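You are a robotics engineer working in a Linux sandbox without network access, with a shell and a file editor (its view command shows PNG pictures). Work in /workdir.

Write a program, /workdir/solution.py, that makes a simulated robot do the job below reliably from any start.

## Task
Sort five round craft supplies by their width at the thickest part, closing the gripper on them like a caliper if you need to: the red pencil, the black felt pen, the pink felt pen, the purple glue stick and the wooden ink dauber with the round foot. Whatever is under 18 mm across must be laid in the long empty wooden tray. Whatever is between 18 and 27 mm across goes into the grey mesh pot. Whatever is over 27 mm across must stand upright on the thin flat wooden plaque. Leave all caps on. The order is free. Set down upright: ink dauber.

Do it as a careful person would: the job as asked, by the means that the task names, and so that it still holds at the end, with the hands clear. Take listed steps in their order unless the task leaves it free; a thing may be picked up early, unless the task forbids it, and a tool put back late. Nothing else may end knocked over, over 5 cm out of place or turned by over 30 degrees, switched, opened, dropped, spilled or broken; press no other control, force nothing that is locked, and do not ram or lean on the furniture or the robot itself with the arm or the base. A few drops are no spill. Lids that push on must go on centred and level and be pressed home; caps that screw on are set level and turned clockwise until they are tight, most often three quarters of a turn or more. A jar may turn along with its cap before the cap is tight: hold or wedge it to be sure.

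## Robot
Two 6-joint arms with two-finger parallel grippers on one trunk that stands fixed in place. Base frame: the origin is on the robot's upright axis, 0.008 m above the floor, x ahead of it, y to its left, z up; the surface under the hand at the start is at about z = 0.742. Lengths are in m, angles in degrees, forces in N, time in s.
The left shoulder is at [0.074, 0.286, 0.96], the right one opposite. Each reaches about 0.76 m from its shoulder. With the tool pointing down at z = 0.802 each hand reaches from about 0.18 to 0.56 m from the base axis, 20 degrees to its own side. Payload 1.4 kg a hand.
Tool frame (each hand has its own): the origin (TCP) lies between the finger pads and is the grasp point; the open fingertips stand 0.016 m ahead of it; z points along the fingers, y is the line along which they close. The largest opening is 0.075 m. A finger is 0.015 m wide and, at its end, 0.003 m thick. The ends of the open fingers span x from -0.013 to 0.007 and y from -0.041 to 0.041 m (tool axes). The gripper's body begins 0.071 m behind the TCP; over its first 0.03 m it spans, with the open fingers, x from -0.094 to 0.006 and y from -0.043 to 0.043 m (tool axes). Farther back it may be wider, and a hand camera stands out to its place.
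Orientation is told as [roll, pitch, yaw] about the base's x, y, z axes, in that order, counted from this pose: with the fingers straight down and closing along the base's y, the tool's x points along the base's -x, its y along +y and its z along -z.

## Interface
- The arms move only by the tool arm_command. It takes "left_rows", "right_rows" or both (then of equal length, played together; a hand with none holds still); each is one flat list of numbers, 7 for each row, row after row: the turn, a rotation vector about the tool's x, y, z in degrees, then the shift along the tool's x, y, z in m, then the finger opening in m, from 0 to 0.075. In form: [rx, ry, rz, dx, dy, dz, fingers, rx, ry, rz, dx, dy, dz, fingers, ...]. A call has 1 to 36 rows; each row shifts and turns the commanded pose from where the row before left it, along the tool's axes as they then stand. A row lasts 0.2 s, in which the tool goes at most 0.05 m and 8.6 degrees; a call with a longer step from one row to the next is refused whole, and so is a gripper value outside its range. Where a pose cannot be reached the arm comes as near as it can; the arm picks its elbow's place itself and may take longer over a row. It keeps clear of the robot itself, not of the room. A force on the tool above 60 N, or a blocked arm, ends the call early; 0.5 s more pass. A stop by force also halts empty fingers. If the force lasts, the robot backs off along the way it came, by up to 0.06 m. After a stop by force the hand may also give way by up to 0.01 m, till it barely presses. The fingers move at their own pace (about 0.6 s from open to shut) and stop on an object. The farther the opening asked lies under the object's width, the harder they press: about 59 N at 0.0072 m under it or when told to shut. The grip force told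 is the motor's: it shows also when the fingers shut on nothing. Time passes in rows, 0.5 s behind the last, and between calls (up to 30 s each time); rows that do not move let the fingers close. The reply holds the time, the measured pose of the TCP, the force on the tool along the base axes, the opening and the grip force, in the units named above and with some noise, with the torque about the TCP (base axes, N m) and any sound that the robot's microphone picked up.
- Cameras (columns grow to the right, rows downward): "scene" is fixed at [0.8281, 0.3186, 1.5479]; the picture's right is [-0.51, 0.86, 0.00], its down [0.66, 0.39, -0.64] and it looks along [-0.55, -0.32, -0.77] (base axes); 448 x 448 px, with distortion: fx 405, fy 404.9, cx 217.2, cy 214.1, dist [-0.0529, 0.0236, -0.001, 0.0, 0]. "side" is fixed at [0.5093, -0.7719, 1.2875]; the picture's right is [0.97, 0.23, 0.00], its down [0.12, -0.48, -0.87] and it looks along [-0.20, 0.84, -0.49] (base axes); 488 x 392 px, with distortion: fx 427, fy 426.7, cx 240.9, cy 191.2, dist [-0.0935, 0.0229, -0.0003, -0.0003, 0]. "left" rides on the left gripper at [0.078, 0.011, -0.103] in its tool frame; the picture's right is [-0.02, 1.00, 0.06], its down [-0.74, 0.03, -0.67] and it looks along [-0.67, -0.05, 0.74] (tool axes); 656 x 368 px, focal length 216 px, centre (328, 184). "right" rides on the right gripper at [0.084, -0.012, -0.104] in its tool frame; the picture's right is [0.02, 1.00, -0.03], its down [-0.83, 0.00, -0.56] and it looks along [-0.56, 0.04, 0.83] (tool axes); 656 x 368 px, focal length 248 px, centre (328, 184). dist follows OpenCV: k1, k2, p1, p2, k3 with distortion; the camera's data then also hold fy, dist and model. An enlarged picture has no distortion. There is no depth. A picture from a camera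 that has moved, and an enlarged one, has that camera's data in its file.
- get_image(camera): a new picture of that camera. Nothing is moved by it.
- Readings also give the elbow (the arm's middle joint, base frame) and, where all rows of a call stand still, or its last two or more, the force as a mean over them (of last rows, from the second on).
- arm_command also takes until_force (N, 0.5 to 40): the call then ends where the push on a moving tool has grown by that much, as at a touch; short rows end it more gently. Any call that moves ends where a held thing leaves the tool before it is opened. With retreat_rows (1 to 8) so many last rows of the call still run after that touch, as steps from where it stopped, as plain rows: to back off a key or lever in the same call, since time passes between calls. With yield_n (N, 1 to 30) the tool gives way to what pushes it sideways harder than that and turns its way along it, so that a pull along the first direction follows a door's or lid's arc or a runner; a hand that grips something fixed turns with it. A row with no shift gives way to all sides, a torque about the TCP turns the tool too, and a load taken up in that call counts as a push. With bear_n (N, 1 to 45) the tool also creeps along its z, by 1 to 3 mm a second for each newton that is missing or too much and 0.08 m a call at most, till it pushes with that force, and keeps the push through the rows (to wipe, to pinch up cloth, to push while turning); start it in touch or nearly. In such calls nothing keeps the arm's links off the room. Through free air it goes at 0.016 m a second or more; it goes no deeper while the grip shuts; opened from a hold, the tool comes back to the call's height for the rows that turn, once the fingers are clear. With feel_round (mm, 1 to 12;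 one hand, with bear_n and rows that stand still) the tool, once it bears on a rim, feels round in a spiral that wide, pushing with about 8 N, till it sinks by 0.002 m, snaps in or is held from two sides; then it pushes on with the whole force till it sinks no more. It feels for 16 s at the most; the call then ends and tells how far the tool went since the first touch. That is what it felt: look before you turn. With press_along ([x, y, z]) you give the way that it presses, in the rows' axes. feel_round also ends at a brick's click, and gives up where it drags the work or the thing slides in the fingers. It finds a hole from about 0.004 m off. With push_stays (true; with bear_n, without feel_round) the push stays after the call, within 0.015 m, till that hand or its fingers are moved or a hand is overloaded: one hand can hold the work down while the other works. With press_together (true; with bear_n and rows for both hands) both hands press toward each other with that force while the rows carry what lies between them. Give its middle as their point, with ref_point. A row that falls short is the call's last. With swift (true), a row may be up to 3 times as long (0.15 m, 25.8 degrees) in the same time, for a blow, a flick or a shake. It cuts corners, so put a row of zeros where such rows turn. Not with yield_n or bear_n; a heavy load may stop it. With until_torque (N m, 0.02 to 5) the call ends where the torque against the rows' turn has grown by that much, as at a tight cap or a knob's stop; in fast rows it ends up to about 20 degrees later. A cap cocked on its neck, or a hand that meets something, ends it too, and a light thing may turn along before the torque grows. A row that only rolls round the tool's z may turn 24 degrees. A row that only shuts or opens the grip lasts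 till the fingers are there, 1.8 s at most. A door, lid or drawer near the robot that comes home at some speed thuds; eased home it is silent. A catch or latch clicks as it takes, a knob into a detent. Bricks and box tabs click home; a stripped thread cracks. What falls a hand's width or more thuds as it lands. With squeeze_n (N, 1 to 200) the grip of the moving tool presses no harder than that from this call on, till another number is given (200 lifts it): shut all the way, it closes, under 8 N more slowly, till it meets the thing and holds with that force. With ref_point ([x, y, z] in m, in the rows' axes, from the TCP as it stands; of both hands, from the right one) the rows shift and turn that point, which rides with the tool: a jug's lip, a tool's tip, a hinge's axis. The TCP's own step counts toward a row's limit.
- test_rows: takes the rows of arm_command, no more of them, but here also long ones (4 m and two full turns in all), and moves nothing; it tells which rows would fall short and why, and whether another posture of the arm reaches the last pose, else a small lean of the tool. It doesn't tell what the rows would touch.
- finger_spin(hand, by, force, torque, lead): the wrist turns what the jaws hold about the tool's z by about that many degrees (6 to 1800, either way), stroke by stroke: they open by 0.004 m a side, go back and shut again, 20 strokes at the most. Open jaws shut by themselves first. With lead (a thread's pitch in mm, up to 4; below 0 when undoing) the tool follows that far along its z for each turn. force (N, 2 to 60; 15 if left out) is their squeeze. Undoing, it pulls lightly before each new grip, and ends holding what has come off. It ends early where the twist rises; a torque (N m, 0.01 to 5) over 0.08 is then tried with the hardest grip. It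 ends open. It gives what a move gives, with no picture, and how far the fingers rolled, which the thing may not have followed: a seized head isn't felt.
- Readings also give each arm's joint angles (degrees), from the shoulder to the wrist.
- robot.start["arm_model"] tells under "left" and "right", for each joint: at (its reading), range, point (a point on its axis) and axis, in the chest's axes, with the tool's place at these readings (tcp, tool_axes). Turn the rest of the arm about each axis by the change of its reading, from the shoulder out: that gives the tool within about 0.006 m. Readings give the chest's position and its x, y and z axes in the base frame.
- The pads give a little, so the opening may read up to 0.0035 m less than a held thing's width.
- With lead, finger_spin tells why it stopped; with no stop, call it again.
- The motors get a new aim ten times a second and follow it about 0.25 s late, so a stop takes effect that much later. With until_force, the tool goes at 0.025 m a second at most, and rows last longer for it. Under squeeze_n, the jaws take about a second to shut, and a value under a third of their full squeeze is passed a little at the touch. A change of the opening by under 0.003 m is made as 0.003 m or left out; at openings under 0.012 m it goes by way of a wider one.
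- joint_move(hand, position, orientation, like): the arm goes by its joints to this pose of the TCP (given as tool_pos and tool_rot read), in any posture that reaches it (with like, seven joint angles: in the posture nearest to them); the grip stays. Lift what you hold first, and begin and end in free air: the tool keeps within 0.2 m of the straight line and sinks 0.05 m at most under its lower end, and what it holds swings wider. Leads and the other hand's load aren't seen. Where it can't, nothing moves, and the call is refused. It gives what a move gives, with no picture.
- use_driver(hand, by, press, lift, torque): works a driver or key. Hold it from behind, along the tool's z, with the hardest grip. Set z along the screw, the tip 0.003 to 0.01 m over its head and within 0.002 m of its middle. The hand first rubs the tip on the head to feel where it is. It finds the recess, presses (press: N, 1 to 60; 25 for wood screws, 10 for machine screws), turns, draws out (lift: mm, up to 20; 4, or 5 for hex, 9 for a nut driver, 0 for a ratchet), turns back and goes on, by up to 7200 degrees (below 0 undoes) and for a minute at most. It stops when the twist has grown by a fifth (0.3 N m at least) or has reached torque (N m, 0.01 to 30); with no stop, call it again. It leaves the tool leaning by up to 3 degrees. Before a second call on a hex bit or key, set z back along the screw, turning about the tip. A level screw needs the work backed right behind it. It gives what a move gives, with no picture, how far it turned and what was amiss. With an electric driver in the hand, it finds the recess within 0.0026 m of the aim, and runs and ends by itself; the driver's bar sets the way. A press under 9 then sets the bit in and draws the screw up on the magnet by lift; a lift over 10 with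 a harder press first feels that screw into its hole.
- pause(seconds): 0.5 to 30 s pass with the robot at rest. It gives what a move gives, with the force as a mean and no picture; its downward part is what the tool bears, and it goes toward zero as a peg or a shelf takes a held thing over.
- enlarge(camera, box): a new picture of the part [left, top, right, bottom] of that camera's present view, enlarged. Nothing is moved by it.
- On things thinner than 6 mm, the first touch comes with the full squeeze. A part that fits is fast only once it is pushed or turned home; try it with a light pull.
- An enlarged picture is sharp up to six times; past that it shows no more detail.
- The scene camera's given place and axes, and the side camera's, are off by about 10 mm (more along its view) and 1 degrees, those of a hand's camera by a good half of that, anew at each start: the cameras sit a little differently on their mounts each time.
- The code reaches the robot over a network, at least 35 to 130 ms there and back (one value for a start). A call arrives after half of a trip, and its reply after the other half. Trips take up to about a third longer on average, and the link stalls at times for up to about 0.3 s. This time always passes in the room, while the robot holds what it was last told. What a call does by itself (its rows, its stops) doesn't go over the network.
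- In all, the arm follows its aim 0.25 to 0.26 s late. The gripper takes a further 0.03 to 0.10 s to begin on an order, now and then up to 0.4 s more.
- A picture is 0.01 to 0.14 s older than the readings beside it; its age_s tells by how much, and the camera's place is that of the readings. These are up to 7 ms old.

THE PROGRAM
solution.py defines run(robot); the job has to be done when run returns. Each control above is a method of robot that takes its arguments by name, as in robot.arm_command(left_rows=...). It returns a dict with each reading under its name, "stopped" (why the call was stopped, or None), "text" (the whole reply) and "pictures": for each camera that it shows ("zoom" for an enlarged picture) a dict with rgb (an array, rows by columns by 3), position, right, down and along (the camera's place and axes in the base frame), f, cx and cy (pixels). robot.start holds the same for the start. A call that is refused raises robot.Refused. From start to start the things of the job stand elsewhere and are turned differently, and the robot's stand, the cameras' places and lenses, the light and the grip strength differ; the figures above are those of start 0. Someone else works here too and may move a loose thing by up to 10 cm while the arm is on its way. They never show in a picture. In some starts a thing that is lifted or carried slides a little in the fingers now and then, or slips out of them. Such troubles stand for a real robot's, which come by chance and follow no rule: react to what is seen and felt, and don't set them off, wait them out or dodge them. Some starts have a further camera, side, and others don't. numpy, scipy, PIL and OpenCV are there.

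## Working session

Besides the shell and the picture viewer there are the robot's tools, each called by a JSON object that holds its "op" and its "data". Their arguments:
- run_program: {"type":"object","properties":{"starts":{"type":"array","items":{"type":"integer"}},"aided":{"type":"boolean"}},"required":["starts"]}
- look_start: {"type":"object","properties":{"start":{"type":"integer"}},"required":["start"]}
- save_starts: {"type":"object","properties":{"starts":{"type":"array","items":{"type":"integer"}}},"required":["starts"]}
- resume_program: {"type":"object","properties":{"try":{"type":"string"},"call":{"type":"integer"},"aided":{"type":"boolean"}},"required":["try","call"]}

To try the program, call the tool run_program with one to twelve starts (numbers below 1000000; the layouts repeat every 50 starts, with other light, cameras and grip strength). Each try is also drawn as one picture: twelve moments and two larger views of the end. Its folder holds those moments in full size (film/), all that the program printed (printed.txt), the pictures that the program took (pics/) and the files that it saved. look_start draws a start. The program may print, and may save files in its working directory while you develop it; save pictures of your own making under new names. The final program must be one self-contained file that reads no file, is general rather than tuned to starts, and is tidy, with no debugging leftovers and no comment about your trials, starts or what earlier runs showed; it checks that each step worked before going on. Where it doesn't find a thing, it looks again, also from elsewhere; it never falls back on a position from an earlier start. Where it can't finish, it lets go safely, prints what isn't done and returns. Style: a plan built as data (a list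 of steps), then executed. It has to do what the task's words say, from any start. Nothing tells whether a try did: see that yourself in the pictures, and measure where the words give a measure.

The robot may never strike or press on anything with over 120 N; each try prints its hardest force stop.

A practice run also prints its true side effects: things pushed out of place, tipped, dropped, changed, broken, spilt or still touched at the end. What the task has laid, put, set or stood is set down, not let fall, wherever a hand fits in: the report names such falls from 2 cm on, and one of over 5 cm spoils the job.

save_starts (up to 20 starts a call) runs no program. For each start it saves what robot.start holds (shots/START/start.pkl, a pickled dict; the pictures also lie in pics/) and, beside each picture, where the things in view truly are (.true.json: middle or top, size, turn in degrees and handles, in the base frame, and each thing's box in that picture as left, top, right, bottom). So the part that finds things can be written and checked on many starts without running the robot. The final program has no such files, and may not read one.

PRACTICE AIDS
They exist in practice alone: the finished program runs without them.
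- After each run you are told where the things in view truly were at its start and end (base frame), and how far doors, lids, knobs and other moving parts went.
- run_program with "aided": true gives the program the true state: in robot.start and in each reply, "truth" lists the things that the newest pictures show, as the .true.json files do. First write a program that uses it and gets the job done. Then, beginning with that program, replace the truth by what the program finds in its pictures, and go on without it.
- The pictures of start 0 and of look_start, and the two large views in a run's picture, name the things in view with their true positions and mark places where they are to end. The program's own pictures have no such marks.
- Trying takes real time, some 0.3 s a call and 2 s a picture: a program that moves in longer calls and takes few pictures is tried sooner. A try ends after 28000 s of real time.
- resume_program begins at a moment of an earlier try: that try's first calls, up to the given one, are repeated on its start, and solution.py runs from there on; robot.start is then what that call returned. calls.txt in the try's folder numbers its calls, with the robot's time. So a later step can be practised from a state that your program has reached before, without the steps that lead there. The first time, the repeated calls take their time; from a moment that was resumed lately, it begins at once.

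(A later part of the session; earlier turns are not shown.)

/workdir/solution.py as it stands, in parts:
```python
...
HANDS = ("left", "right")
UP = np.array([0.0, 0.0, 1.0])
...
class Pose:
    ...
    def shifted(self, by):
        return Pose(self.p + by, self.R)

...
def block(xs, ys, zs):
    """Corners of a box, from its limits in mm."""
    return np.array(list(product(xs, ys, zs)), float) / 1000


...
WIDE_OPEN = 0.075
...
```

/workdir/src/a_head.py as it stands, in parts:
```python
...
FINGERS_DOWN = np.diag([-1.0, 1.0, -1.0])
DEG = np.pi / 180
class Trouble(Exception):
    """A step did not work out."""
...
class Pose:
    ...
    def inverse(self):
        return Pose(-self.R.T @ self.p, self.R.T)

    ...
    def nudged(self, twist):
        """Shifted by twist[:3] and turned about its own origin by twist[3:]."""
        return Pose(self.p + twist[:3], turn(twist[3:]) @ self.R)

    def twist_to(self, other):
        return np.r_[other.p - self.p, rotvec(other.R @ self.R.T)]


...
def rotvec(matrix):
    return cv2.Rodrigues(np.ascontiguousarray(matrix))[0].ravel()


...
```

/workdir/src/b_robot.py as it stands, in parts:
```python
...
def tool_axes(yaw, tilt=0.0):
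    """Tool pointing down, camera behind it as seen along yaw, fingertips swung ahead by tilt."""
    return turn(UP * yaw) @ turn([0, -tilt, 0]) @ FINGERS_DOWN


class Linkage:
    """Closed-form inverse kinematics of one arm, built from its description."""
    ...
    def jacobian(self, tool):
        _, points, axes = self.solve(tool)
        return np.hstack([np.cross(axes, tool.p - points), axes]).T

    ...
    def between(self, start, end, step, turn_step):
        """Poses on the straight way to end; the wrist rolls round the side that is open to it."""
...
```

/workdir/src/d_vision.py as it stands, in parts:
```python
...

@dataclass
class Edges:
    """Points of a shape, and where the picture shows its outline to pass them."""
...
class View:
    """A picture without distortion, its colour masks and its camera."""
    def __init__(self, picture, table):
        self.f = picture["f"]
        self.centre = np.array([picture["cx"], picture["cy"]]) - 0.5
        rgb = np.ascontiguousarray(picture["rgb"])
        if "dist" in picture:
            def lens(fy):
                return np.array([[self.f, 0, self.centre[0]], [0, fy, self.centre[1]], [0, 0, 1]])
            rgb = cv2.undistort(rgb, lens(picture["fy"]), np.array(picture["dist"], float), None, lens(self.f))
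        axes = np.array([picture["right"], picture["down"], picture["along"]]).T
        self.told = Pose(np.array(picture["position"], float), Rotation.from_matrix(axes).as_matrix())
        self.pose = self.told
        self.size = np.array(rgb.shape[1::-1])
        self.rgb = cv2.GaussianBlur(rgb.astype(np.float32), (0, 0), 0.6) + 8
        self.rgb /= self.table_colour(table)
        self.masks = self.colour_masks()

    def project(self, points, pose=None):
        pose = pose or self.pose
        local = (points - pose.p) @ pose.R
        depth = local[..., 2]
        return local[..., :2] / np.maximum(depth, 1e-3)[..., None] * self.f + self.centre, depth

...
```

View /workdir/dev/a.png

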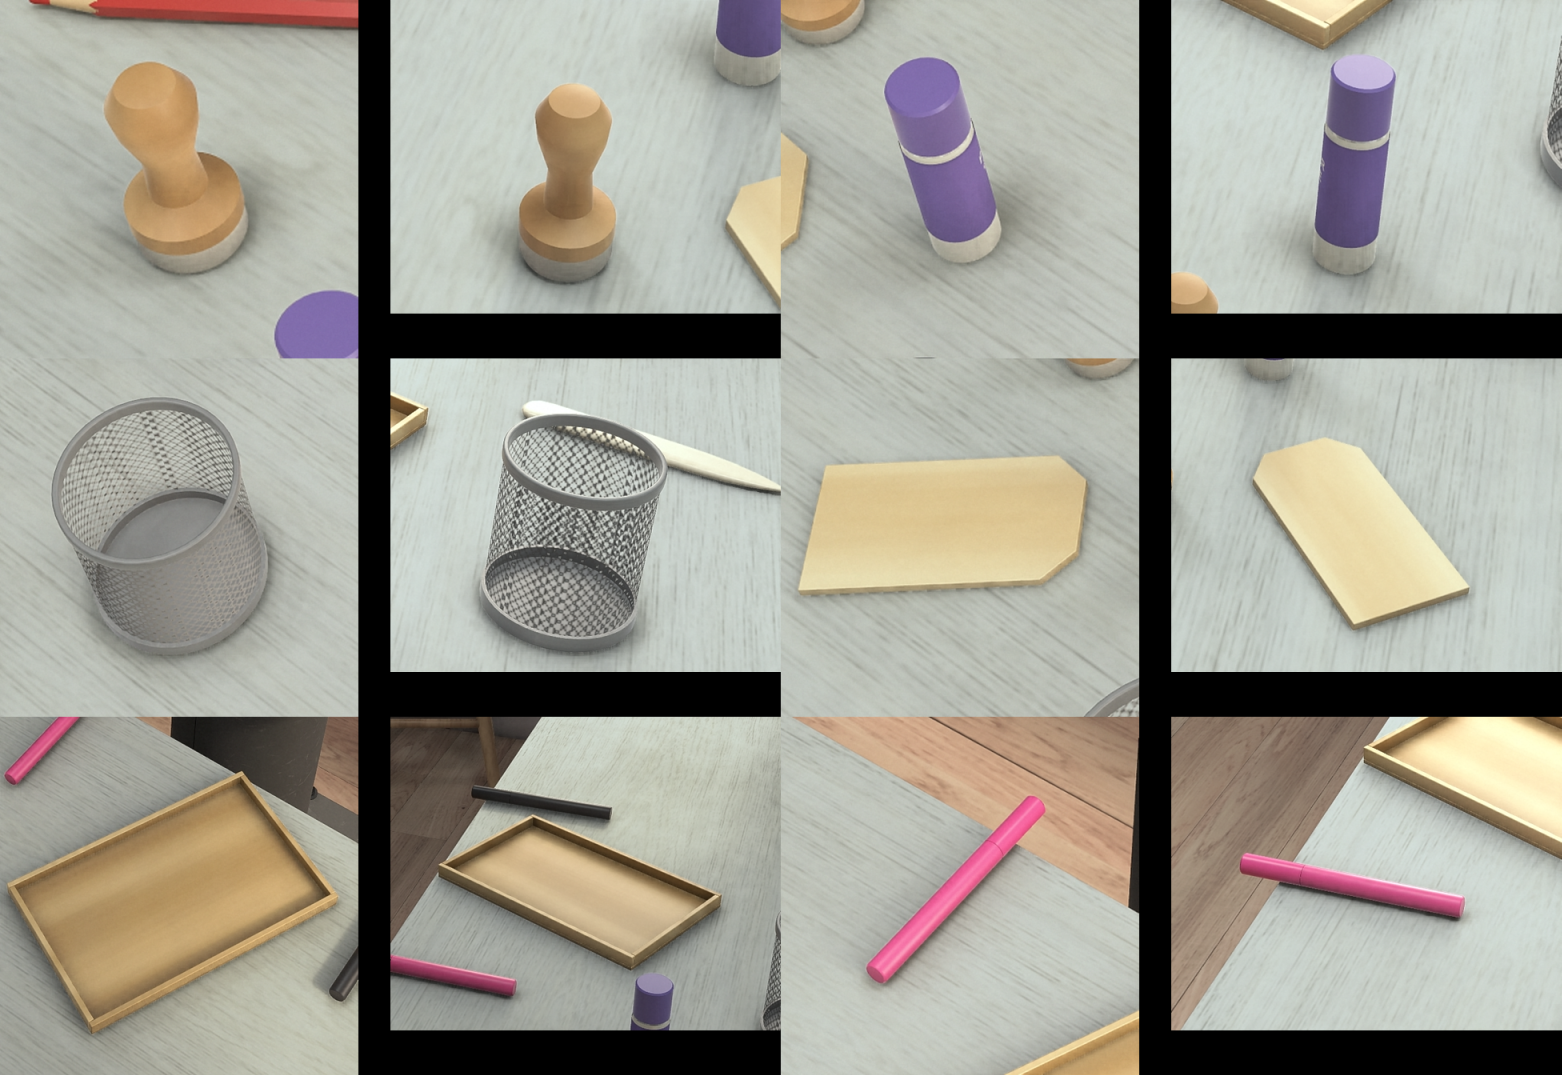

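```bash
cd /workdir; cat > src/e_arm.py <<'E'


# --------------------------------------------------------------------------- estimation

def slack_of(shift, angle):
    """Sigmas of a twist, from one in mm and one in degrees (each may be three)."""
    return np.r_[np.ones(3) * shift / 1000, np.ones(3) * angle * DEG]


class Belief:
    """An iterated Kalman filter whose unknowns are addressed by arrays of indices."""

    def __init__(self):
        self.x, self.P = np.zeros(0), np.zeros((0, 0))

    def add(self, sigmas):
        group = np.arange(len(sigmas)) + len(self.x)
        self.x, self.P = np.pad(self.x, (0, len(group))), np.pad(self.P, (0, len(group)))
        self.loosen(group, sigmas)
        return group

    def loosen(self, group, sigmas, keep=1.0):
        self.x[group] *= keep
        self.P[group] *= keep
        self.P[:, group] *= keep
        self.P[group, group] += np.square(sigmas)

    @staticmethod
    def linearise(function, x, group, step=1e-4):
        value = function(x)
        return value, np.array([function(x + step * way) - value for way in np.eye(len(x))[group]]).T / step

    def covariance(self, function, group):
        slopes = self.linearise(function, self.x, group)[1]
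        return slopes @ self.P[np.ix_(group, group)] @ slopes.T

    def update(self, misses, group, gate=np.inf):
        """Brings misses, given in units of their noise, toward zero, unless they are too much of a surprise."""
        x = self.x
        for _ in range(3):
            value, slopes = self.linearise(misses, x, group)
            news = slopes @ (x - self.x)[group] - value
            shared = self.P[:, group] @ slopes.T
            weight = np.linalg.inv(slopes @ shared[group] + np.eye(len(value)))
            before, x = x, self.x + shared @ weight @ news
            if np.abs(x - before)[group].max() < 0.003:
                break
        if news @ weight @ news > gate:
            return False
        shrunk = self.P - shared @ weight @ shared.T
        self.x, self.P = x, (shrunk + shrunk.T) / 2
        return True


# --------------------------------------------------------------------------- the arms

class Arm:
    """Moves one arm.  Poses are true ones, as far as they are known, unless they are called read."""
    PLAY = slack_of(1.6, 0.35)

    def __init__(self, robot, hand, belief):
        self.robot, self.hand, self.belief = robot, hand, belief
        self.side = 1 if hand == "left" else -1
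        self.linkage = Linkage(robot.start["arm_model"][hand], np.array(robot.start["chest position"]))
        self.play = belief.add(self.PLAY)
        self.unknowns = np.r_[belief.add(np.radians([0.7, 0.8, 0.8, 4.5, 3, 3])),
                              belief.add(slack_of(6, 0.8)), self.play]
        self.wrist_shift = self.linkage.jacobian(Pose(np.array([0.4, 0.2 * self.side, 0.85]), FINGERS_DOWN))[:3, 3:]
        self.read = self.aim = self.read_pose(robot.start)
        self.note(self.read)
        self.gap = robot.start[f"{hand}_grip_width"]
        self.opening = WIDE_OPEN
        self.mount = self.read.inverse() @ camera_pose(robot.start["pictures"][hand])
        self.mount_error = belief.add(slack_of(6, 0.7))

    def read_pose(self, reply):
        turned = Rotation.from_euler("xyz", reply[f"{self.hand}_tool_rot"], degrees=True)
        return Pose(np.array(reply[f"{self.hand}_tool_pos"], float), turned.as_matrix() @ FINGERS_DOWN)

    def error_slopes(self, read):
        """How the tool is displaced by offsets of the joints, of the arm's foot, and by play."""
        joints, foot = self.linkage.jacobian(read), np.eye(6)
        joints[:3, 3:] -= self.wrist_shift
        foot[:3, 3:] = np.cross(np.eye(3), read.p - self.linkage.foot).T
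        return np.hstack([joints, foot, np.eye(6)])

    def note(self, read):
        way = np.linalg.norm(self.read.twist_to(read) / slack_of(250, 90))
        keep = np.exp(-way - min(0.15, 20 * way))
        self.belief.loosen(self.play, self.PLAY * np.sqrt(1 - keep**2), keep)
        self.read, self.slopes = read, self.error_slopes(read)

    def tool(self, x=None):
        return self.read.nudged(self.slopes @ (self.belief.x if x is None else x)[self.unknowns])

    def camera(self, x):
        return self.tool(x) @ self.mount.nudged(x[self.mount_error])

    def reading_at(self, tool):
        read = tool
        for _ in range(2):
            read = tool.nudged(-self.error_slopes(read) @ self.belief.x[self.unknowns])
        return read

    def slack(self, tool):
        if self.linkage.slack(tool) < -19 * DEG:
            return -np.inf
        return self.linkage.slack(self.reading_at(tool))

    def aims_through(self, reads, step):
        aims = [self.aim]
        for read in reads:
            aims += self.linkage.between(aims[-1], read, step, 7 * DEG) + [read]
        return aims[1:]

    def rows(self, aims):
        steps = [before.inverse() @ after for before, after in zip([self.aim] + aims, aims)]
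        return {f"{self.hand}_rows": [float(number) for step in steps
                                      for number in (*np.degrees(rotvec(step.R)), *step.p, self.opening)]}

    def follow(self, aims, **options):
        for first in range(0, len(aims), 36):
            part = aims[first:first + 36]
            reply = self.robot.arm_command(**self.rows(part), **options)
            self.note(self.read_pose(reply))
            self.aim, self.gap = part[-1], reply[f"{self.hand}_grip_width"]
            if reply["stopped"] or "out of reach" in reply["text"]:
                self.aim = self.read
                raise Trouble(f"the {self.hand} arm stopped: {reply['stopped'] or 'out of reach'}")

    def move(self, *poses, step=0.03):
        aims = self.aims_through([self.reading_at(pose) for pose in poses], step)
        self.follow(aims + aims[-1:])

    def ease_to(self, pose, tries=3, within=0.0008):
        """A short, slow move that makes up for how far the tool trails its aim."""
        goal = self.reading_at(pose)
        for _ in range(tries):
            rest = self.read.twist_to(goal)
            if np.linalg.norm(rest * [0.6, 0.6, 1, 0.05, 0.05, 0.05]) < within:
                break
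            trail = np.clip(self.read.twist_to(self.aim), -slack_of(15, 3), slack_of(15, 3))
            aims = self.aims_through([goal.nudged(trail)], 0.008)
            self.follow(aims + aims[-1:])

    def set_fingers(self, opening, **options):
        self.opening = float(np.clip(opening, 0, WIDE_OPEN))
        self.follow([self.aim] * 3, **options)

    def station(self, x, y, z, yaw, tilt):
        """A pose given for the left arm, on this arm's side."""
        return Pose(np.array([x, y * self.side, z]), tool_axes(yaw * self.side * DEG, tilt * DEG))
E
python - <<'E'
import re
p='/workdir/src/d_vision.py';s=open(p).read()
s=s.replace('''        axes = np.array([picture["right"], picture["down"], picture["along"]]).T
        self.told = Pose(np.array(picture["position"], float), Rotation.from_matrix(axes).as_matrix())
        self.pose = self.told
''','''        self.pose = self.told = camera_pose(picture)
''')
s=s.replace('''@dataclass
class Edges:''','''def camera_pose(picture):
    axes = np.array([picture["right"], picture["down"], picture["along"]]).T
    return Pose(np.array(picture["position"], float), Rotation.from_matrix(axes).as_matrix())


@dataclass
class Edges:''')
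open(p,'w').write(s)
E
cat > dev/t2.py <<'E'
exec(open('/workdir/dev/lib.py').read())
class R: pass
for s in range(35):
    st=pickle.load(open(f'shots/{s}/start.pkl','rb'))
    print(s,list(st['pictures']),st['left_tool_pos'],st['right_tool_pos'],st['chest position'],np.array(st['pictures']['scene']['position']).round(2).tolist())
R.start=st;a=Arm(R,'left',Belief());print(np.degrees(a.linkage.limits),a.linkage.knuckle*1000,a.linkage.lengths*1000,a.wrist_shift*1000)
print(st['pictures']['left']['right'])
for q in [(.26,.42,1,17,0),(.26,.42,1,-55,0),(.28,.2,.97,-15,-10),(.3,.2,.95,-15,-10),(.42,.33,.95,-85,0),(.42,.33,.97,-85,0),(.3,.05,.95,20,0),(.45,.1,.95,-110,10),(.45,.15,.95,70,10),(.42,.15,1.0,-20,20),(.38,.2,.95,-20,0)]:
    print(q,a.slack(a.station(*q))/DEG)
E
python dev/t2.py
```

```text
0 ['scene', 'right', 'left', 'side'] [0.2662, 0.0616, 1.0233] [0.2993, -0.1488, 1.0241] [0.0001, 0.0001, 0.96] [0.83, 0.32, 1.55]
1 ['scene', 'right', 'left', 'side'] [0.3057, 0.2999, 1.031] [0.279, -0.1836, 1.032] [0.0001, -0.0, 0.96] [0.78, 0.22, 1.62]
2 ['scene', 'right', 'left', 'side'] [0.3061, 0.2997, 1.0324] [0.308, -0.3534, 1.0319] [0.0002, -0.0001, 0.96] [0.61, 0.32, 1.65]
3 ['scene', 'right', 'left', 'side'] [0.3035, 0.2995, 1.0327] [0.2653, -0.1991, 1.0332] [-0.0001, -0.0, 0.96] [0.81, -0.58, 1.46]
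4 ['scene', 'right', 'left', 'side'] [0.3052, 0.2999, 1.0336] [0.2833, -0.274, 1.0341] [0.0001, 0.0001, 0.96] [0.87, -0.0, 1.67]
5 ['scene', 'right', 'left', 'side'] [0.3059, 0.3002, 1.027] [0.2989, -0.2542, 1.0271] [0.0001, -0.0, 0.9598] [0.78, 0.16, 1.61]
6 ['scene', 'right', 'left', 'side'] [0.2478, 0.113, 1.0275] [0.2479, -0.1153, 1.0268] [0.0002, -0.0, 0.96] [0.74, 0.33, 1.56]
7 ['scene', 'right', 'left', 'side'] [0.3056, 0.3005, 1.0329] [0.2833, -0.1773, 1.033] [0.0, 0.0002, 0.9599] [0.89, 0.1, 1.52]
8 ['scene', 'right', 'left', 'side'] [0.3986, 0.3032, 0.8849] [0.3987, -0.3022, 0.8844] [-0.0, 0.0001, 0.9599] [0.82, 0.18, 1.69]
9 ['scene', 'right', 'left', 'side'] [0.3989, 0.301, 0.8846] [0.3941, -0.3022, 0.8844] [0.0, -0.0001, 0.9603] [0.8, 0.09, 1.62]
10 ['scene', 'right', 'left', 'side'] [0.3936, 0.2999, 0.8875] [0.3977, -0.2995, 0.8846] [0.0001, -0.0002, 0.9601] [0.69, 0.22, 1.63]
11 ['scene', 'right', 'left', 'side'] [0.3981, 0.3004, 0.8856] [0.3962, -0.3027, 0.8843] [-0.0001, 0.0002, 0.96] [0.85, -0.36, 1.44]
12 ['scene', 'right', 'left', 'side'] [0.3965, 0.2972, 0.8844] [0.3975, -0.2994, 0.8843] [0.0001, -0.0, 0.9601] [0.95, -0.13, 1.5]
13 ['scene', 'right', 'left', 'side'] [0.3971, 0.3029, 0.885] [0.3982, -0.2991, 0.8846] [0.0, -0.0, 0.96] [0.22, 0.75, 1.38]
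14 ['scene', 'right', 'left', 'side'] [0.3968, 0.3026, 0.8858] [0.3984, -0.2997, 0.8844] [-0.0001, -0.0002, 0.9601] [0.82, 0.05, 1.63]
15 ['scene', 'right', 'left', 'side'] [0.3032, 0.2988, 1.0311] [0.29, -0.2665, 1.0315] [0.0001, 0.0001, 0.9601] [0.92, 0.14, 1.57]
16 ['scene', 'right', 'left', 'side'] [0.3961, 0.3026, 0.8852] [0.3966, -0.3031, 0.8846] [-0.0001, -0.0, 0.96] [0.79, -0.11, 1.67]
17 ['scene', 'right', 'left', 'side'] [0.3978, 0.2993, 0.8916] [0.4, -0.3026, 0.8893] [0.0, 0.0, 0.9599] [0.95, -0.1, 1.53]
18 ['scene', 'right', 'left', 'side'] [0.399, 0.303, 0.8865] [0.3988, -0.3032, 0.885] [0.0001, 0.0, 0.9599] [0.91, -0.06, 1.48]
19 ['scene', 'right', 'left', 'side'] [0.3972, 0.3027, 0.8853] [0.3967, -0.3005, 0.8842] [0.0, -0.0001, 0.9601] [0.82, -0.07, 1.64]
20 ['scene', 'right', 'left', 'side'] [0.3062, 0.2999, 1.0335] [0.2786, -0.2783, 1.0341] [0.0001, 0.0, 0.96] [0.99, 0.22, 1.49]
21 ['scene', 'right', 'left', 'side'] [0.3971, 0.3, 0.8858] [0.3971, -0.3025, 0.8844] [-0.0001, 0.0, 0.9599] [1.03, 0.33, 1.43]
22 ['scene', 'right', 'left', 'side'] [0.3972, 0.3022, 0.8852] [0.3963, -0.3023, 0.8844] [-0.0001, -0.0001, 0.9601] [0.92, -0.01, 1.58]
23 ['scene', 'right', 'left', 'side'] [0.3966, 0.3018, 0.885] [0.3967, -0.3026, 0.8844] [-0.0, -0.0, 0.9599] [0.9, -0.15, 1.56]
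24 ['scene', 'right', 'left', 'side'] [0.3979, 0.3003, 0.8852] [0.3968, -0.3006, 0.8841] [0.0, 0.0001, 0.96] [0.89, -0.05, 1.53]
25 ['scene', 'right', 'left', 'side'] [0.3971, 0.2993, 0.8858] [0.3976, -0.3027, 0.8846] [-0.0, -0.0002, 0.9599] [0.85, 0.23, 1.56]
26 ['scene', 'right', 'left', 'side'] [0.306, 0.3002, 1.0329] [0.2954, -0.1626, 1.035] [0.0001, 0.0001, 0.96] [0.82, -0.14, 1.57]
27 ['scene', 'right', 'left', 'side'] [0.3985, 0.3005, 0.888] [0.3961, -0.3, 0.886] [0.0001, 0.0001, 0.9602] [0.79, -0.25, 1.58]
28 ['scene', 'right', 'left', 'side'] [0.2384, 0.135, 1.0339] [0.3976, -0.2994, 0.8843] [-0.0002, -0.0, 0.96] [0.87, 0.1, 1.55]
29 ['scene', 'right', 'left', 'side'] [0.3968, 0.3027, 0.8846] [0.3971, -0.2993, 0.8842] [-0.0, 0.0, 0.9599] [0.8, 0.1, 1.64]
30 ['scene', 'right', 'left', 'side'] [0.3976, 0.3007, 0.886] [0.3943, -0.2996, 0.8848] [0.0001, -0.0001, 0.9601] [0.99, -0.13, 1.6]
31 ['scene', 'right', 'left', 'side'] [0.3057, 0.2984, 1.0324] [0.2956, -0.261, 1.0332] [-0.0001, 0.0001, 0.9599] [0.85, 0.07, 1.62]
32 ['scene', 'right', 'left', 'side'] [0.3107, 0.3019, 1.0318] [0.287, -0.1723, 1.0319] [0.0, -0.0, 0.9601] [0.77, 0.37, 1.59]
33 ['scene', 'right', 'left', 'side'] [0.393, 0.3028, 0.8917] [0.3982, -0.2995, 0.8846] [0.0, -0.0001, 0.9599] [0.84, 0.1, 1.58]
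34 ['scene', 'right', 'left', 'side'] [0.3981, 0.2997, 0.8925] [0.4011, -0.3028, 0.8905] [-0.0002, 0.0002, 0.9598] [0.91, -0.31, 1.56]
[[-148.  173.]
 [ -88.  118.]
 [   2.  175.]
 [ -88.   88.]
 [   2.  178.]
 [-118.  118.]] [ -44.     0.1 -166.3] [ 20.  264.  252.3  74. ] [[-232.5   41.9   -0.1]
 [  60.6  160.9   44. ]
 [  42.6  -11.2    0. ]]
[ 0.1  1.  -0. ]
(0.26, 0.42, 1, 17, 0) 7.9917994235383105
(0.26, 0.42, 1, -55, 0) 7.5843008918585415
(0.28, 0.2, 0.97, -15, -10) 6.165297125201151
(0.3, 0.2, 0.95, -15, -10) 9.541747246052218
(0.42, 0.33, 0.95, -85, 0) 15.547056980188671
(0.42, 0.33, 0.97, -85, 0) 11.046790990202156
(0.3, 0.05, 0.95, 20, 0) 15.342851519455698
(0.45, 0.1, 0.95, -110, 10) 5.97639165620497
(0.45, 0.15, 0.95, 70, 10) 8.346467540927382
(0.42, 0.15, 1.0, -20, 20) 25.09467091092022
(0.38, 0.2, 0.95, -20, 0) 14.167179068886464
```

```bash
cd /workdir; cat > dev/explore3.py <<'E'

import pickle,sys
def run(robot):
    sys.stdout=open('out.txt','w')
    b=Belief();arms={h:Arm(robot,h,b) for h in HANDS};log=[]
    def pic(cam,box=None):
        p=robot.enlarge(camera=cam,box=box) if box else robot.get_image(camera=cam)
        log.append((cam,list(p['pictures'].values())[0],{h:(a.read.p,a.read.R,a.gap) for h,a in arms.items()},p['truth']))
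    for a in arms.values():
        t=a.tool()
        a.move(t.shifted(UP*max(0,.94-t.p[2])),a.station(.27,.42,.99,-20,0))
    for cam in ('scene','side'):
        if cam in robot.start['pictures']:
            v=View(robot.start['pictures'][cam],.75);px=np.clip(v.project(block((170,680),(-420,380),(750,820)))[0],0,v.size-1)
            pic(cam,[int(x) for x in (*px.min(0),*px.max(0))]);print(cam,px.min(0),px.max(0),log[-1][1]['rgb'].shape,log[-1][1]['f'],v.f)
    for h,a in arms.items():
        for q in [(.3,.2,.95,-15,-8),(.42,.33,.96,-85,0)]+[(.33,.05,.95,40,0)]*(h=='right'):
            a.move(a.station(*q));print(h,a.read.twist_to(a.aim)/slack_of(1,1));pic(h)
        a.move(a.station(.27,.42,.99,-20,0))
    pickle.dump((dict(robot.start),log),open('log.pkl','wb'))
    sys.stdout.flush()
E
cat src/*.py dev/explore3.py > solution.py
```

```text
(no output)
```

{"op": "run_program", "data": {"starts": [50,52,54,58,61,63,67,71], "aided": true}}

```text
start 50: the program ran to its end; ended at 28 s after 16 calls; force stops 0; side effects: none; picture: runs/006_start50/film.png
truly, at the start (base frame, m): black felt pen middle [0.345, 0.256, 0.748], turned -94.0 degrees; pencil tray top [0.398, 0.118, 0.744], turned -29.0 degrees; pink felt pen middle [0.313, -0.032, 0.748], turned -94.0 degrees; red pencil middle [0.352, -0.243, 0.745], turned -62.0 degrees; ink dauber middle [0.432, -0.226, 0.774], turned 50.0 degrees; plaque 2 face top [0.526, -0.219, 0.745], turned -55.0 degrees; glue stick middle [0.479, -0.121, 0.781], turned -104.0 degrees; pen pot top [0.59, -0.033, 0.745], turned -2.0 degrees; black felt pen cap middle [0.294, 0.26, 0.748], turned -94.0 degrees; glue stick cap middle [0.479, -0.121, 0.817], turned -104.0 degrees; pink felt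 pen cap middle [0.262, -0.028, 0.748], turned -94.0 degrees; pencil tray middle [0.398, 0.118, 0.747], turned -29.0 degrees; wooden plaque middle [0.526, -0.219, 0.743], turned -55.0 degrees; crumpled pink paper ball middle [0.524, -0.358, 0.755], turned -125.0 degrees; pen pot middle [0.59, -0.033, 0.787], turned -2.0 degrees
truly, at the end (base frame, m): black felt pen middle [0.345, 0.256, 0.748], turned -94.0 degrees; pencil tray top [0.398, 0.118, 0.744], turned -29.0 degrees; pink felt pen middle [0.313, -0.032, 0.748], turned -94.0 degrees; red pencil middle [0.352, -0.243, 0.745], turned -62.0 degrees; ink dauber middle [0.432, -0.226, 0.774], turned 50.0 degrees; plaque 2 face top [0.526, -0.219, 0.745], turned -55.0 degrees; glue stick middle [0.479, -0.121, 0.781], turned -104.0 degrees; pen pot top [0.59, -0.033, 0.745], turned -2.0 degrees; black felt pen cap middle [0.294, 0.26, 0.748], turned -94.0 degrees; crumpled pink paper ball middle [0.524, -0.358, 0.755], turned -125.0 degrees; glue stick cap middle [0.479, -0.121, 0.817], turned -104.0 degrees; wooden plaque middle [0.526, -0.219, 0.743], turned -55.0 degrees; pencil tray middle [0.398, 0.118, 0.747], turned -29.0 degrees
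truly, parts that move: sharpener crank turns from 0 (shut) to 360 (open) degrees: 0 at the start, 0 to 0 on the way, 0 at the end

start 52: the program ran to its end; ended at 28 s after 16 calls; force stops 0; side effects: none; picture: runs/006_start52/film.png
truly, at the start (base frame, m): black felt pen middle [0.29, 0.181, 0.748], turned -97.0 degrees; pencil tray top [0.314, 0.009, 0.745], turned -28.0 degrees; pink felt pen middle [0.247, -0.106, 0.748], turned -97.0 degrees; red pencil middle [0.274, -0.326, 0.746], turned 74.0 degrees; ink dauber middle [0.364, -0.388, 0.774], turned -137.0 degrees; plaque 2 face top [0.464, -0.275, 0.746], turned -148.0 degrees; glue stick middle [0.38, -0.196, 0.783], turned -85.0 degrees; pen pot top [0.498, -0.102, 0.746], turned 23.0 degrees; glue stick cap middle [0.38, -0.196, 0.821], turned -85.0 degrees; black felt pen cap middle [0.239, 0.187, 0.748], turned -97.0 degrees; crumpled pink paper ball middle [0.42, -0.444, 0.755], turned -119.0 degrees; wooden plaque middle [0.464, -0.275, 0.744], turned -148.0 degrees; pen pot middle [0.498, -0.102, 0.791], turned 23.0 degrees; pink felt pen cap middle [0.197, -0.1, 0.748], turned -97.0 degrees; pencil tray middle [0.314, 0.009, 0.748], turned -28.0 degrees; rubber stamp middle [0.628, -0.383, 0.779], turned -134.0 degrees
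truly, at the end (base frame, m): black felt pen middle [0.29, 0.181, 0.748], turned -97.0 degrees; pencil tray top [0.314, 0.009, 0.745], turned -28.0 degrees; pink felt pen middle [0.247, -0.106, 0.748], turned -97.0 degrees; red pencil middle [0.274, -0.326, 0.746], turned 74.0 degrees; ink dauber middle [0.364, -0.388, 0.774], turned -137.0 degrees; plaque 2 face top [0.464, -0.275, 0.746], turned -148.0 degrees; glue stick middle [0.38, -0.196, 0.783], turned -85.0 degrees; pen pot top [0.498, -0.102, 0.746], turned 23.0 degrees; crumpled pink paper ball middle [0.42, -0.444, 0.755], turned -119.0 degrees; glue stick cap middle [0.38, -0.196, 0.821], turned -85.0 degrees; black felt pen cap middle [0.239, 0.187, 0.748], turned -97.0 degrees; wooden plaque middle [0.464, -0.275, 0.744], turned -148.0 degrees; pink felt pen cap middle [0.197, -0.1, 0.748], turned -97.0 degrees; rubber stamp middle [0.628, -0.383, 0.779], turned -134.0 degrees; sharpener crank middle [0.635, -0.527, 0.796], turned to 0.0 degrees (shut 0.0, open 360.0); crumpled green paper ball middle [0.558, 0.646, 0.756], turned -120.0 degrees
truly, parts that move: ink pad lid turns from 0 (shut) to 120 (open) degrees: -0 at the start, -0 to -0 on the way, -0 at the end; sharpener crank turns from 0 (shut) to 360 (open) degrees: 0 at the start, 0 to 0 on the way, 0 at the end

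start 54: the program ran to its end; ended at 28 s after 16 calls; force stops 0; side effects: none; picture: runs/006_start54/film.png
truly, at the start (base frame, m): black felt pen middle [0.317, 0.184, 0.746], turned -96.0 degrees; pencil tray top [0.413, 0.057, 0.743], turned 175.0 degrees; pink felt pen middle [0.276, -0.104, 0.746], turned -96.0 degrees; red pencil middle [0.378, -0.191, 0.744], turned 96.0 degrees; ink dauber middle [0.443, -0.191, 0.773], turned -151.0 degrees; plaque 2 face top [0.494, -0.324, 0.744], turned 124.0 degrees; glue stick middle [0.443, -0.336, 0.778], turned -80.0 degrees; pen pot top [0.55, -0.127, 0.745], turned 94.0 degrees; glue stick cap middle [0.443, -0.336, 0.813], turned -80.0 degrees; black felt pen cap middle [0.266, 0.189, 0.746], turned -96.0 degrees; pink felt pen cap middle [0.226, -0.098, 0.746], turned -96.0 degrees; crumpled pink paper ball middle [0.458, -0.417, 0.754], turned -150.0 degrees; wooden plaque middle [0.494, -0.324, 0.742], turned 124.0 degrees; pencil tray middle [0.413, 0.057, 0.746], turned 175.0 degrees; pen pot middle [0.55, -0.127, 0.792], turned 94.0 degrees; rubber stamp middle [0.608, -0.403, 0.777], turned -141.0 degrees
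truly, at the end (base frame, m): black felt pen middle [0.317, 0.184, 0.746], turned -96.0 degrees; pencil tray top [0.413, 0.057, 0.743], turned 175.0 degrees; pink felt pen middle [0.276, -0.104, 0.746], turned -96.0 degrees; red pencil middle [0.378, -0.191, 0.744], turned 96.0 degrees; ink dauber middle [0.443, -0.191, 0.773], turned -151.0 degrees; plaque 2 face top [0.494, -0.324, 0.744], turned 124.0 degrees; glue stick middle [0.443, -0.336, 0.778], turned -80.0 degrees; pen pot top [0.55, -0.127, 0.745], turned 94.0 degrees; glue stick cap middle [0.443, -0.336, 0.813], turned -80.0 degrees; crumpled pink paper ball middle [0.458, -0.417, 0.754], turned -150.0 degrees; black felt pen cap middle [0.266, 0.189, 0.746], turned -96.0 degrees; wooden plaque middle [0.494, -0.324, 0.742], turned 124.0 degrees; pink felt pen cap middle [0.226, -0.098, 0.746], turned -96.0 degrees; rubber stamp middle [0.608, -0.403, 0.777], turned -141.0 degrees; crumpled green paper ball middle [0.564, 0.642, 0.753], turned -69.0 degrees
truly, parts that move: ink pad lid turns from 0 (shut) to 120 (open) degrees: -0 at the start, -0 to -0 on the way, -0 at the end

start 58: the program ran to its end; ended at 29 s after 16 calls; force stops 0; side effects: none; picture: runs/006_start58/film.png
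truly, at the start (base frame, m): black felt pen middle [0.294, 0.198, 0.755], turned -94.0 degrees; pencil tray top [0.36, 0.063, 0.752], turned 167.0 degrees; pink felt pen middle [0.263, -0.09, 0.755], turned -94.0 degrees; red pencil middle [0.322, -0.186, 0.752], turned 26.0 degrees; ink dauber middle [0.409, -0.195, 0.781], turned -167.0 degrees; plaque 2 face top [0.508, -0.293, 0.753], turned -51.0 degrees; glue stick middle [0.382, -0.292, 0.786], turned -100.0 degrees; pen pot top [0.513, -0.143, 0.753], turned 68.0 degrees; glue stick cap middle [0.382, -0.292, 0.82], turned -100.0 degrees; crumpled pink paper ball middle [0.458, -0.378, 0.762], turned -140.0 degrees; wooden plaque middle [0.508, -0.293, 0.751], turned -51.0 degrees; pen pot middle [0.513, -0.143, 0.801], turned 68.0 degrees; black felt pen cap middle [0.244, 0.202, 0.755], turned -94.0 degrees; rubber stamp middle [0.646, -0.335, 0.786], turned -44.0 degrees; pencil tray middle [0.36, 0.063, 0.755], turned 167.0 degrees; lilac blossom paper middle [0.657, 0.313, 0.75], its own corners [[0.699, 0.385, 0.749], [0.688, 0.235, 0.749], [0.688, 0.235, 0.749], [0.699, 0.385, 0.749]], 51% lying open
truly, at the end (base frame, m): black felt pen middle [0.294, 0.198, 0.755], turned -94.0 degrees; pencil tray top [0.36, 0.063, 0.752], turned 167.0 degrees; pink felt pen middle [0.263, -0.09, 0.755], turned -94.0 degrees; red pencil middle [0.322, -0.186, 0.752], turned 26.0 degrees; ink dauber middle [0.409, -0.195, 0.781], turned -167.0 degrees; plaque 2 face top [0.508, -0.293, 0.753], turned -51.0 degrees; glue stick middle [0.382, -0.292, 0.786], turned -100.0 degrees; pen pot top [0.513, -0.143, 0.753], turned 68.0 degrees; glue stick cap middle [0.382, -0.292, 0.82], turned -100.0 degrees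; crumpled pink paper ball middle [0.458, -0.378, 0.762], turned -140.0 degrees; black felt pen cap middle [0.244, 0.202, 0.755], turned -94.0 degrees; wooden plaque middle [0.508, -0.293, 0.751], turned -51.0 degrees; pink felt pen cap middle [0.213, -0.087, 0.755], turned -94.0 degrees; pen pot middle [0.513, -0.143, 0.801], turned 68.0 degrees; crumpled green paper ball middle [0.558, 0.633, 0.761], turned -94.0 degrees; pencil tray middle [0.36, 0.063, 0.755], turned 167.0 degrees
truly, parts that move: ink pad lid turns from 0 (shut) to 120 (open) degrees: -0 at the start, -0 to -0 on the way, -0 at the end; sharpener crank turns from 0 (shut) to 360 (open) degrees: 0 at the start, 0 to 0 on the way, 0 at the end

start 61: the program ran to its end; ended at 29 s after 16 calls; force stops 0; side effects: none; picture: runs/006_start61/film.png
truly, at the start (base frame, m): black felt pen middle [0.261, 0.29, 0.754], turned -94.0 degrees; pencil tray top [0.285, 0.182, 0.751], turned 8.0 degrees; pink felt pen middle [0.233, 0.002, 0.754], turned -94.0 degrees; red pencil middle [0.307, -0.111, 0.752], turned -101.0 degrees; ink dauber middle [0.372, -0.155, 0.781], turned -128.0 degrees; plaque 2 face top [0.464, -0.216, 0.752], turned 172.0 degrees; glue stick middle [0.374, -0.11, 0.788], turned -110.0 degrees; pen pot top [0.458, -0.01, 0.752], turned -57.0 degrees; glue stick cap middle [0.374, -0.11, 0.826], turned -110.0 degrees; black felt pen cap middle [0.21, 0.294, 0.754], turned -94.0 degrees; pencil tray middle [0.285, 0.182, 0.754], turned 8.0 degrees; pink felt pen cap middle [0.182, 0.005, 0.754], turned -94.0 degrees; pen pot middle [0.458, -0.01, 0.796], turned -57.0 degrees; wooden plaque middle [0.464, -0.216, 0.75], turned 172.0 degrees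; bone folder middle [0.489, 0.116, 0.751], turned -13.0 degrees; crumpled pink paper ball middle [0.45, -0.304, 0.761], turned -78.0 degrees
truly, at the end (base frame, m): black felt pen middle [0.261, 0.29, 0.754], turned -94.0 degrees; pencil tray top [0.285, 0.182, 0.751], turned 8.0 degrees; pink felt pen middle [0.233, 0.002, 0.754], turned -94.0 degrees; red pencil middle [0.307, -0.111, 0.752], turned -101.0 degrees; ink dauber middle [0.372, -0.155, 0.781], turned -128.0 degrees; plaque 2 face top [0.464, -0.216, 0.752], turned 172.0 degrees; glue stick middle [0.374, -0.11, 0.788], turned -110.0 degrees; pen pot top [0.458, -0.01, 0.752], turned -57.0 degrees; black felt pen cap middle [0.21, 0.294, 0.754], turned -94.0 degrees; crumpled pink paper ball middle [0.45, -0.304, 0.761], turned -78.0 degrees; pencil tray middle [0.285, 0.182, 0.754], turned 8.0 degrees; glue stick cap middle [0.374, -0.11, 0.826], turned -110.0 degrees; wooden plaque middle [0.464, -0.216, 0.75], turned 172.0 degrees; sharpener crank middle [0.642, -0.398, 0.802], turned to 0.0 degrees (shut 0.0, open 360.0); lilac blossom paper middle [0.623, 0.408, 0.75], its own corners [[0.664, 0.481, 0.748], [0.654, 0.331, 0.748], [0.654, 0.331, 0.749], [0.664, 0.481, 0.749]], 51% lying open; rubber stamp middle [0.592, -0.238, 0.785], turned -76.0 degrees
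truly, parts that move: ink pad lid turns from 0 (shut) to 120 (open) degrees: -0 at the start, -0 to -0 on the way, -0 at the end; sharpener crank turns from 0 (shut) to 360 (open) degrees: 0 at the start, 0 to 0 on the way, 0 at the end

start 63: the program ran to its end; ended at 29 s after 16 calls; force stops 0; side effects: none; picture: runs/006_start63/film.png
truly, at the start (base frame, m): black felt pen middle [0.248, 0.272, 0.762], turned -90.0 degrees; pencil tray top [0.284, 0.169, 0.759], turned -11.0 degrees; pink felt pen middle [0.238, -0.018, 0.762], turned -90.0 degrees; red pencil middle [0.253, -0.146, 0.76], turned 117.0 degrees; ink dauber middle [0.389, -0.103, 0.788], turned 147.0 degrees; plaque 2 face top [0.499, -0.218, 0.76], turned -94.0 degrees; glue stick middle [0.383, -0.304, 0.793], turned -106.0 degrees; pen pot top [0.496, -0.008, 0.76], turned -100.0 degrees; glue stick cap middle [0.383, -0.304, 0.828], turned -106.0 degrees; crumpled pink paper ball middle [0.468, -0.339, 0.77], turned -137.0 degrees; wooden plaque middle [0.499, -0.218, 0.758], turned -94.0 degrees; pencil tray middle [0.284, 0.169, 0.762], turned -11.0 degrees; rubber stamp middle [0.58, -0.221, 0.793], turned -99.0 degrees; bone folder middle [0.548, 0.177, 0.759], turned 32.0 degrees; black felt pen cap middle [0.197, 0.272, 0.762], turned -90.0 degrees; lilac blossom paper middle [0.602, 0.412, 0.758], its own corners [[0.638, 0.487, 0.756], [0.638, 0.337, 0.756], [0.638, 0.337, 0.756], [0.638, 0.487, 0.756]], 51% lying open
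truly, at the end (base frame, m): black felt pen middle [0.248, 0.272, 0.762], turned -90.0 degrees; pencil tray top [0.284, 0.169, 0.759], turned -11.0 degrees; pink felt pen middle [0.238, -0.018, 0.762], turned -90.0 degrees; red pencil middle [0.253, -0.146, 0.76], turned 117.0 degrees; ink dauber middle [0.389, -0.103, 0.788], turned 147.0 degrees; plaque 2 face top [0.499, -0.218, 0.76], turned -94.0 degrees; glue stick middle [0.383, -0.304, 0.793], turned -106.0 degrees; pen pot top [0.496, -0.008, 0.76], turned -100.0 degrees; glue stick cap middle [0.383, -0.304, 0.828], turned -106.0 degrees; black felt pen cap middle [0.197, 0.272, 0.762], turned -90.0 degrees; crumpled pink paper ball middle [0.468, -0.339, 0.77], turned -137.0 degrees; pencil tray middle [0.284, 0.169, 0.762], turned -11.0 degrees; wooden plaque middle [0.499, -0.218, 0.758], turned -94.0 degrees; lilac blossom paper middle [0.602, 0.412, 0.758], its own corners [[0.638, 0.487, 0.756], [0.638, 0.337, 0.756], [0.638, 0.337, 0.756], [0.638, 0.487, 0.756]], 51% lying open; crumpled green paper ball middle [0.478, 0.695, 0.768], turned -71.0 degrees; rubber stamp middle [0.58, -0.221, 0.793], turned -99.0 degrees
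truly, parts that move: ink pad lid turns from 0 (shut) to 120 (open) degrees: -0 at the start, -0 to -0 on the way, -0 at the end; sharpener crank turns from 0 (shut) to 360 (open) degrees: 0 at the start, 0 to 0 on the way, 0 at the end

start 67: the program ran to its end; ended at 30 s after 16 calls; force stops 0; side effects: none; picture: runs/006_start67/film.png
truly, at the start (base frame, m): black felt pen middle [0.257, 0.297, 0.753], turned -86.0 degrees; pencil tray top [0.365, 0.158, 0.75], turned 104.0 degrees; pink felt pen middle [0.269, 0.007, 0.753], turned -86.0 degrees; red pencil middle [0.301, -0.087, 0.751], turned -135.0 degrees; ink dauber middle [0.424, -0.068, 0.779], turned 151.0 degrees; plaque 2 face top [0.526, -0.134, 0.751], turned 68.0 degrees; glue stick middle [0.446, -0.25, 0.786], turned -104.0 degrees; pen pot top [0.555, -0.004, 0.751], turned -66.0 degrees; glue stick cap middle [0.446, -0.25, 0.823], turned -104.0 degrees; crumpled pink paper ball middle [0.503, -0.298, 0.76], turned -35.0 degrees; pencil tray middle [0.365, 0.158, 0.753], turned 104.0 degrees; black felt pen cap middle [0.206, 0.293, 0.753], turned -86.0 degrees; wooden plaque middle [0.526, -0.134, 0.749], turned 68.0 degrees; rubber stamp middle [0.62, -0.219, 0.784], turned -44.0 degrees; bone folder middle [0.569, 0.14, 0.75], turned -38.0 degrees; lilac blossom paper middle [0.599, 0.464, 0.749], its own corners [[0.629, 0.542, 0.747], [0.641, 0.392, 0.747], [0.641, 0.392, 0.747], [0.629, 0.542, 0.747]], 51% lying open
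truly, at the end (base frame, m): black felt pen middle [0.257, 0.297, 0.753], turned -86.0 degrees; pencil tray top [0.365, 0.158, 0.75], turned 104.0 degrees; pink felt pen middle [0.269, 0.007, 0.753], turned -86.0 degrees; red pencil middle [0.301, -0.087, 0.751], turned -135.0 degrees; ink dauber middle [0.424, -0.068, 0.779], turned 151.0 degrees; plaque 2 face top [0.526, -0.134, 0.751], turned 68.0 degrees; glue stick middle [0.446, -0.25, 0.786], turned -104.0 degrees; pen pot top [0.555, -0.004, 0.751], turned -66.0 degrees; black felt pen cap middle [0.206, 0.293, 0.753], turned -86.0 degrees; glue stick cap middle [0.446, -0.25, 0.823], turned -104.0 degrees; crumpled pink paper ball middle [0.503, -0.298, 0.76], turned -35.0 degrees; pencil tray middle [0.365, 0.158, 0.753], turned 104.0 degrees; lilac blossom paper middle [0.599, 0.464, 0.749], its own corners [[0.629, 0.542, 0.747], [0.641, 0.392, 0.747], [0.641, 0.392, 0.747], [0.629, 0.542, 0.747]], 51% lying open; red paper vase middle [0.624, 0.582, 0.768], turned -94.0 degrees
truly, parts that move: sharpener crank turns from 0 (shut) to 360 (open) degrees: 0 at the start, 0 to 0 on the way, 0 at the end

start 71: the program ran to its end; ended at 29 s after 16 calls; force stops 0; side effects: none; picture: runs/006_start71/film.png
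truly, at the start (base frame, m): black felt pen middle [0.328, 0.185, 0.763], turned -97.0 degrees; pencil tray top [0.395, 0.025, 0.76], turned -7.0 degrees; pink felt pen middle [0.282, -0.101, 0.763], turned -97.0 degrees; red pencil middle [0.362, -0.259, 0.761], turned 173.0 degrees; ink dauber middle [0.433, -0.317, 0.79], turned -49.0 degrees; plaque 2 face top [0.548, -0.295, 0.761], turned -118.0 degrees; glue stick middle [0.416, -0.21, 0.799], turned -80.0 degrees; pen pot top [0.539, -0.159, 0.761], turned 3.0 degrees; glue stick cap middle [0.416, -0.21, 0.838], turned -80.0 degrees; wooden plaque middle [0.548, -0.295, 0.759], turned -118.0 degrees; black felt pen cap middle [0.277, 0.191, 0.763], turned -97.0 degrees; pen pot middle [0.539, -0.159, 0.805], turned 3.0 degrees; crumpled pink paper ball middle [0.53, -0.459, 0.77], turned -118.0 degrees; rubber stamp middle [0.641, -0.368, 0.794], turned -48.0 degrees; pink felt pen cap middle [0.232, -0.095, 0.763], turned -97.0 degrees; pencil tray middle [0.395, 0.025, 0.763], turned -7.0 degrees
truly, at the end (base frame, m): black felt pen middle [0.328, 0.185, 0.763], turned -97.0 degrees; pencil tray top [0.395, 0.025, 0.76], turned -7.0 degrees; pink felt pen middle [0.282, -0.101, 0.763], turned -97.0 degrees; red pencil middle [0.362, -0.259, 0.761], turned 173.0 degrees; ink dauber middle [0.433, -0.317, 0.79], turned -49.0 degrees; plaque 2 face top [0.548, -0.295, 0.761], turned -118.0 degrees; glue stick middle [0.416, -0.21, 0.799], turned -80.0 degrees; pen pot top [0.539, -0.159, 0.761], turned 3.0 degrees; glue stick cap middle [0.416, -0.21, 0.838], turned -80.0 degrees; black felt pen cap middle [0.277, 0.191, 0.763], turned -97.0 degrees; crumpled pink paper ball middle [0.53, -0.459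, 0.77], turned -118.0 degrees; wooden plaque middle [0.548, -0.295, 0.759], turned -118.0 degrees; pink felt pen cap middle [0.232, -0.095, 0.763], turned -97.0 degrees; pen pot middle [0.539, -0.159, 0.805], turned 3.0 degrees; rubber stamp middle [0.641, -0.368, 0.794], turned -48.0 degrees; crumpled green paper ball middle [0.613, 0.606, 0.77], turned -97.0 degrees
truly, parts that move: ink pad lid turns from 0 (shut) to 120 (open) degrees: -0 at the start, -0 to -0 on the way, -0 at the end; sharpener crank turns from 0 (shut) to 360 (open) degrees: 0 at the start, 0 to 0 on the way, 0 at the end
```

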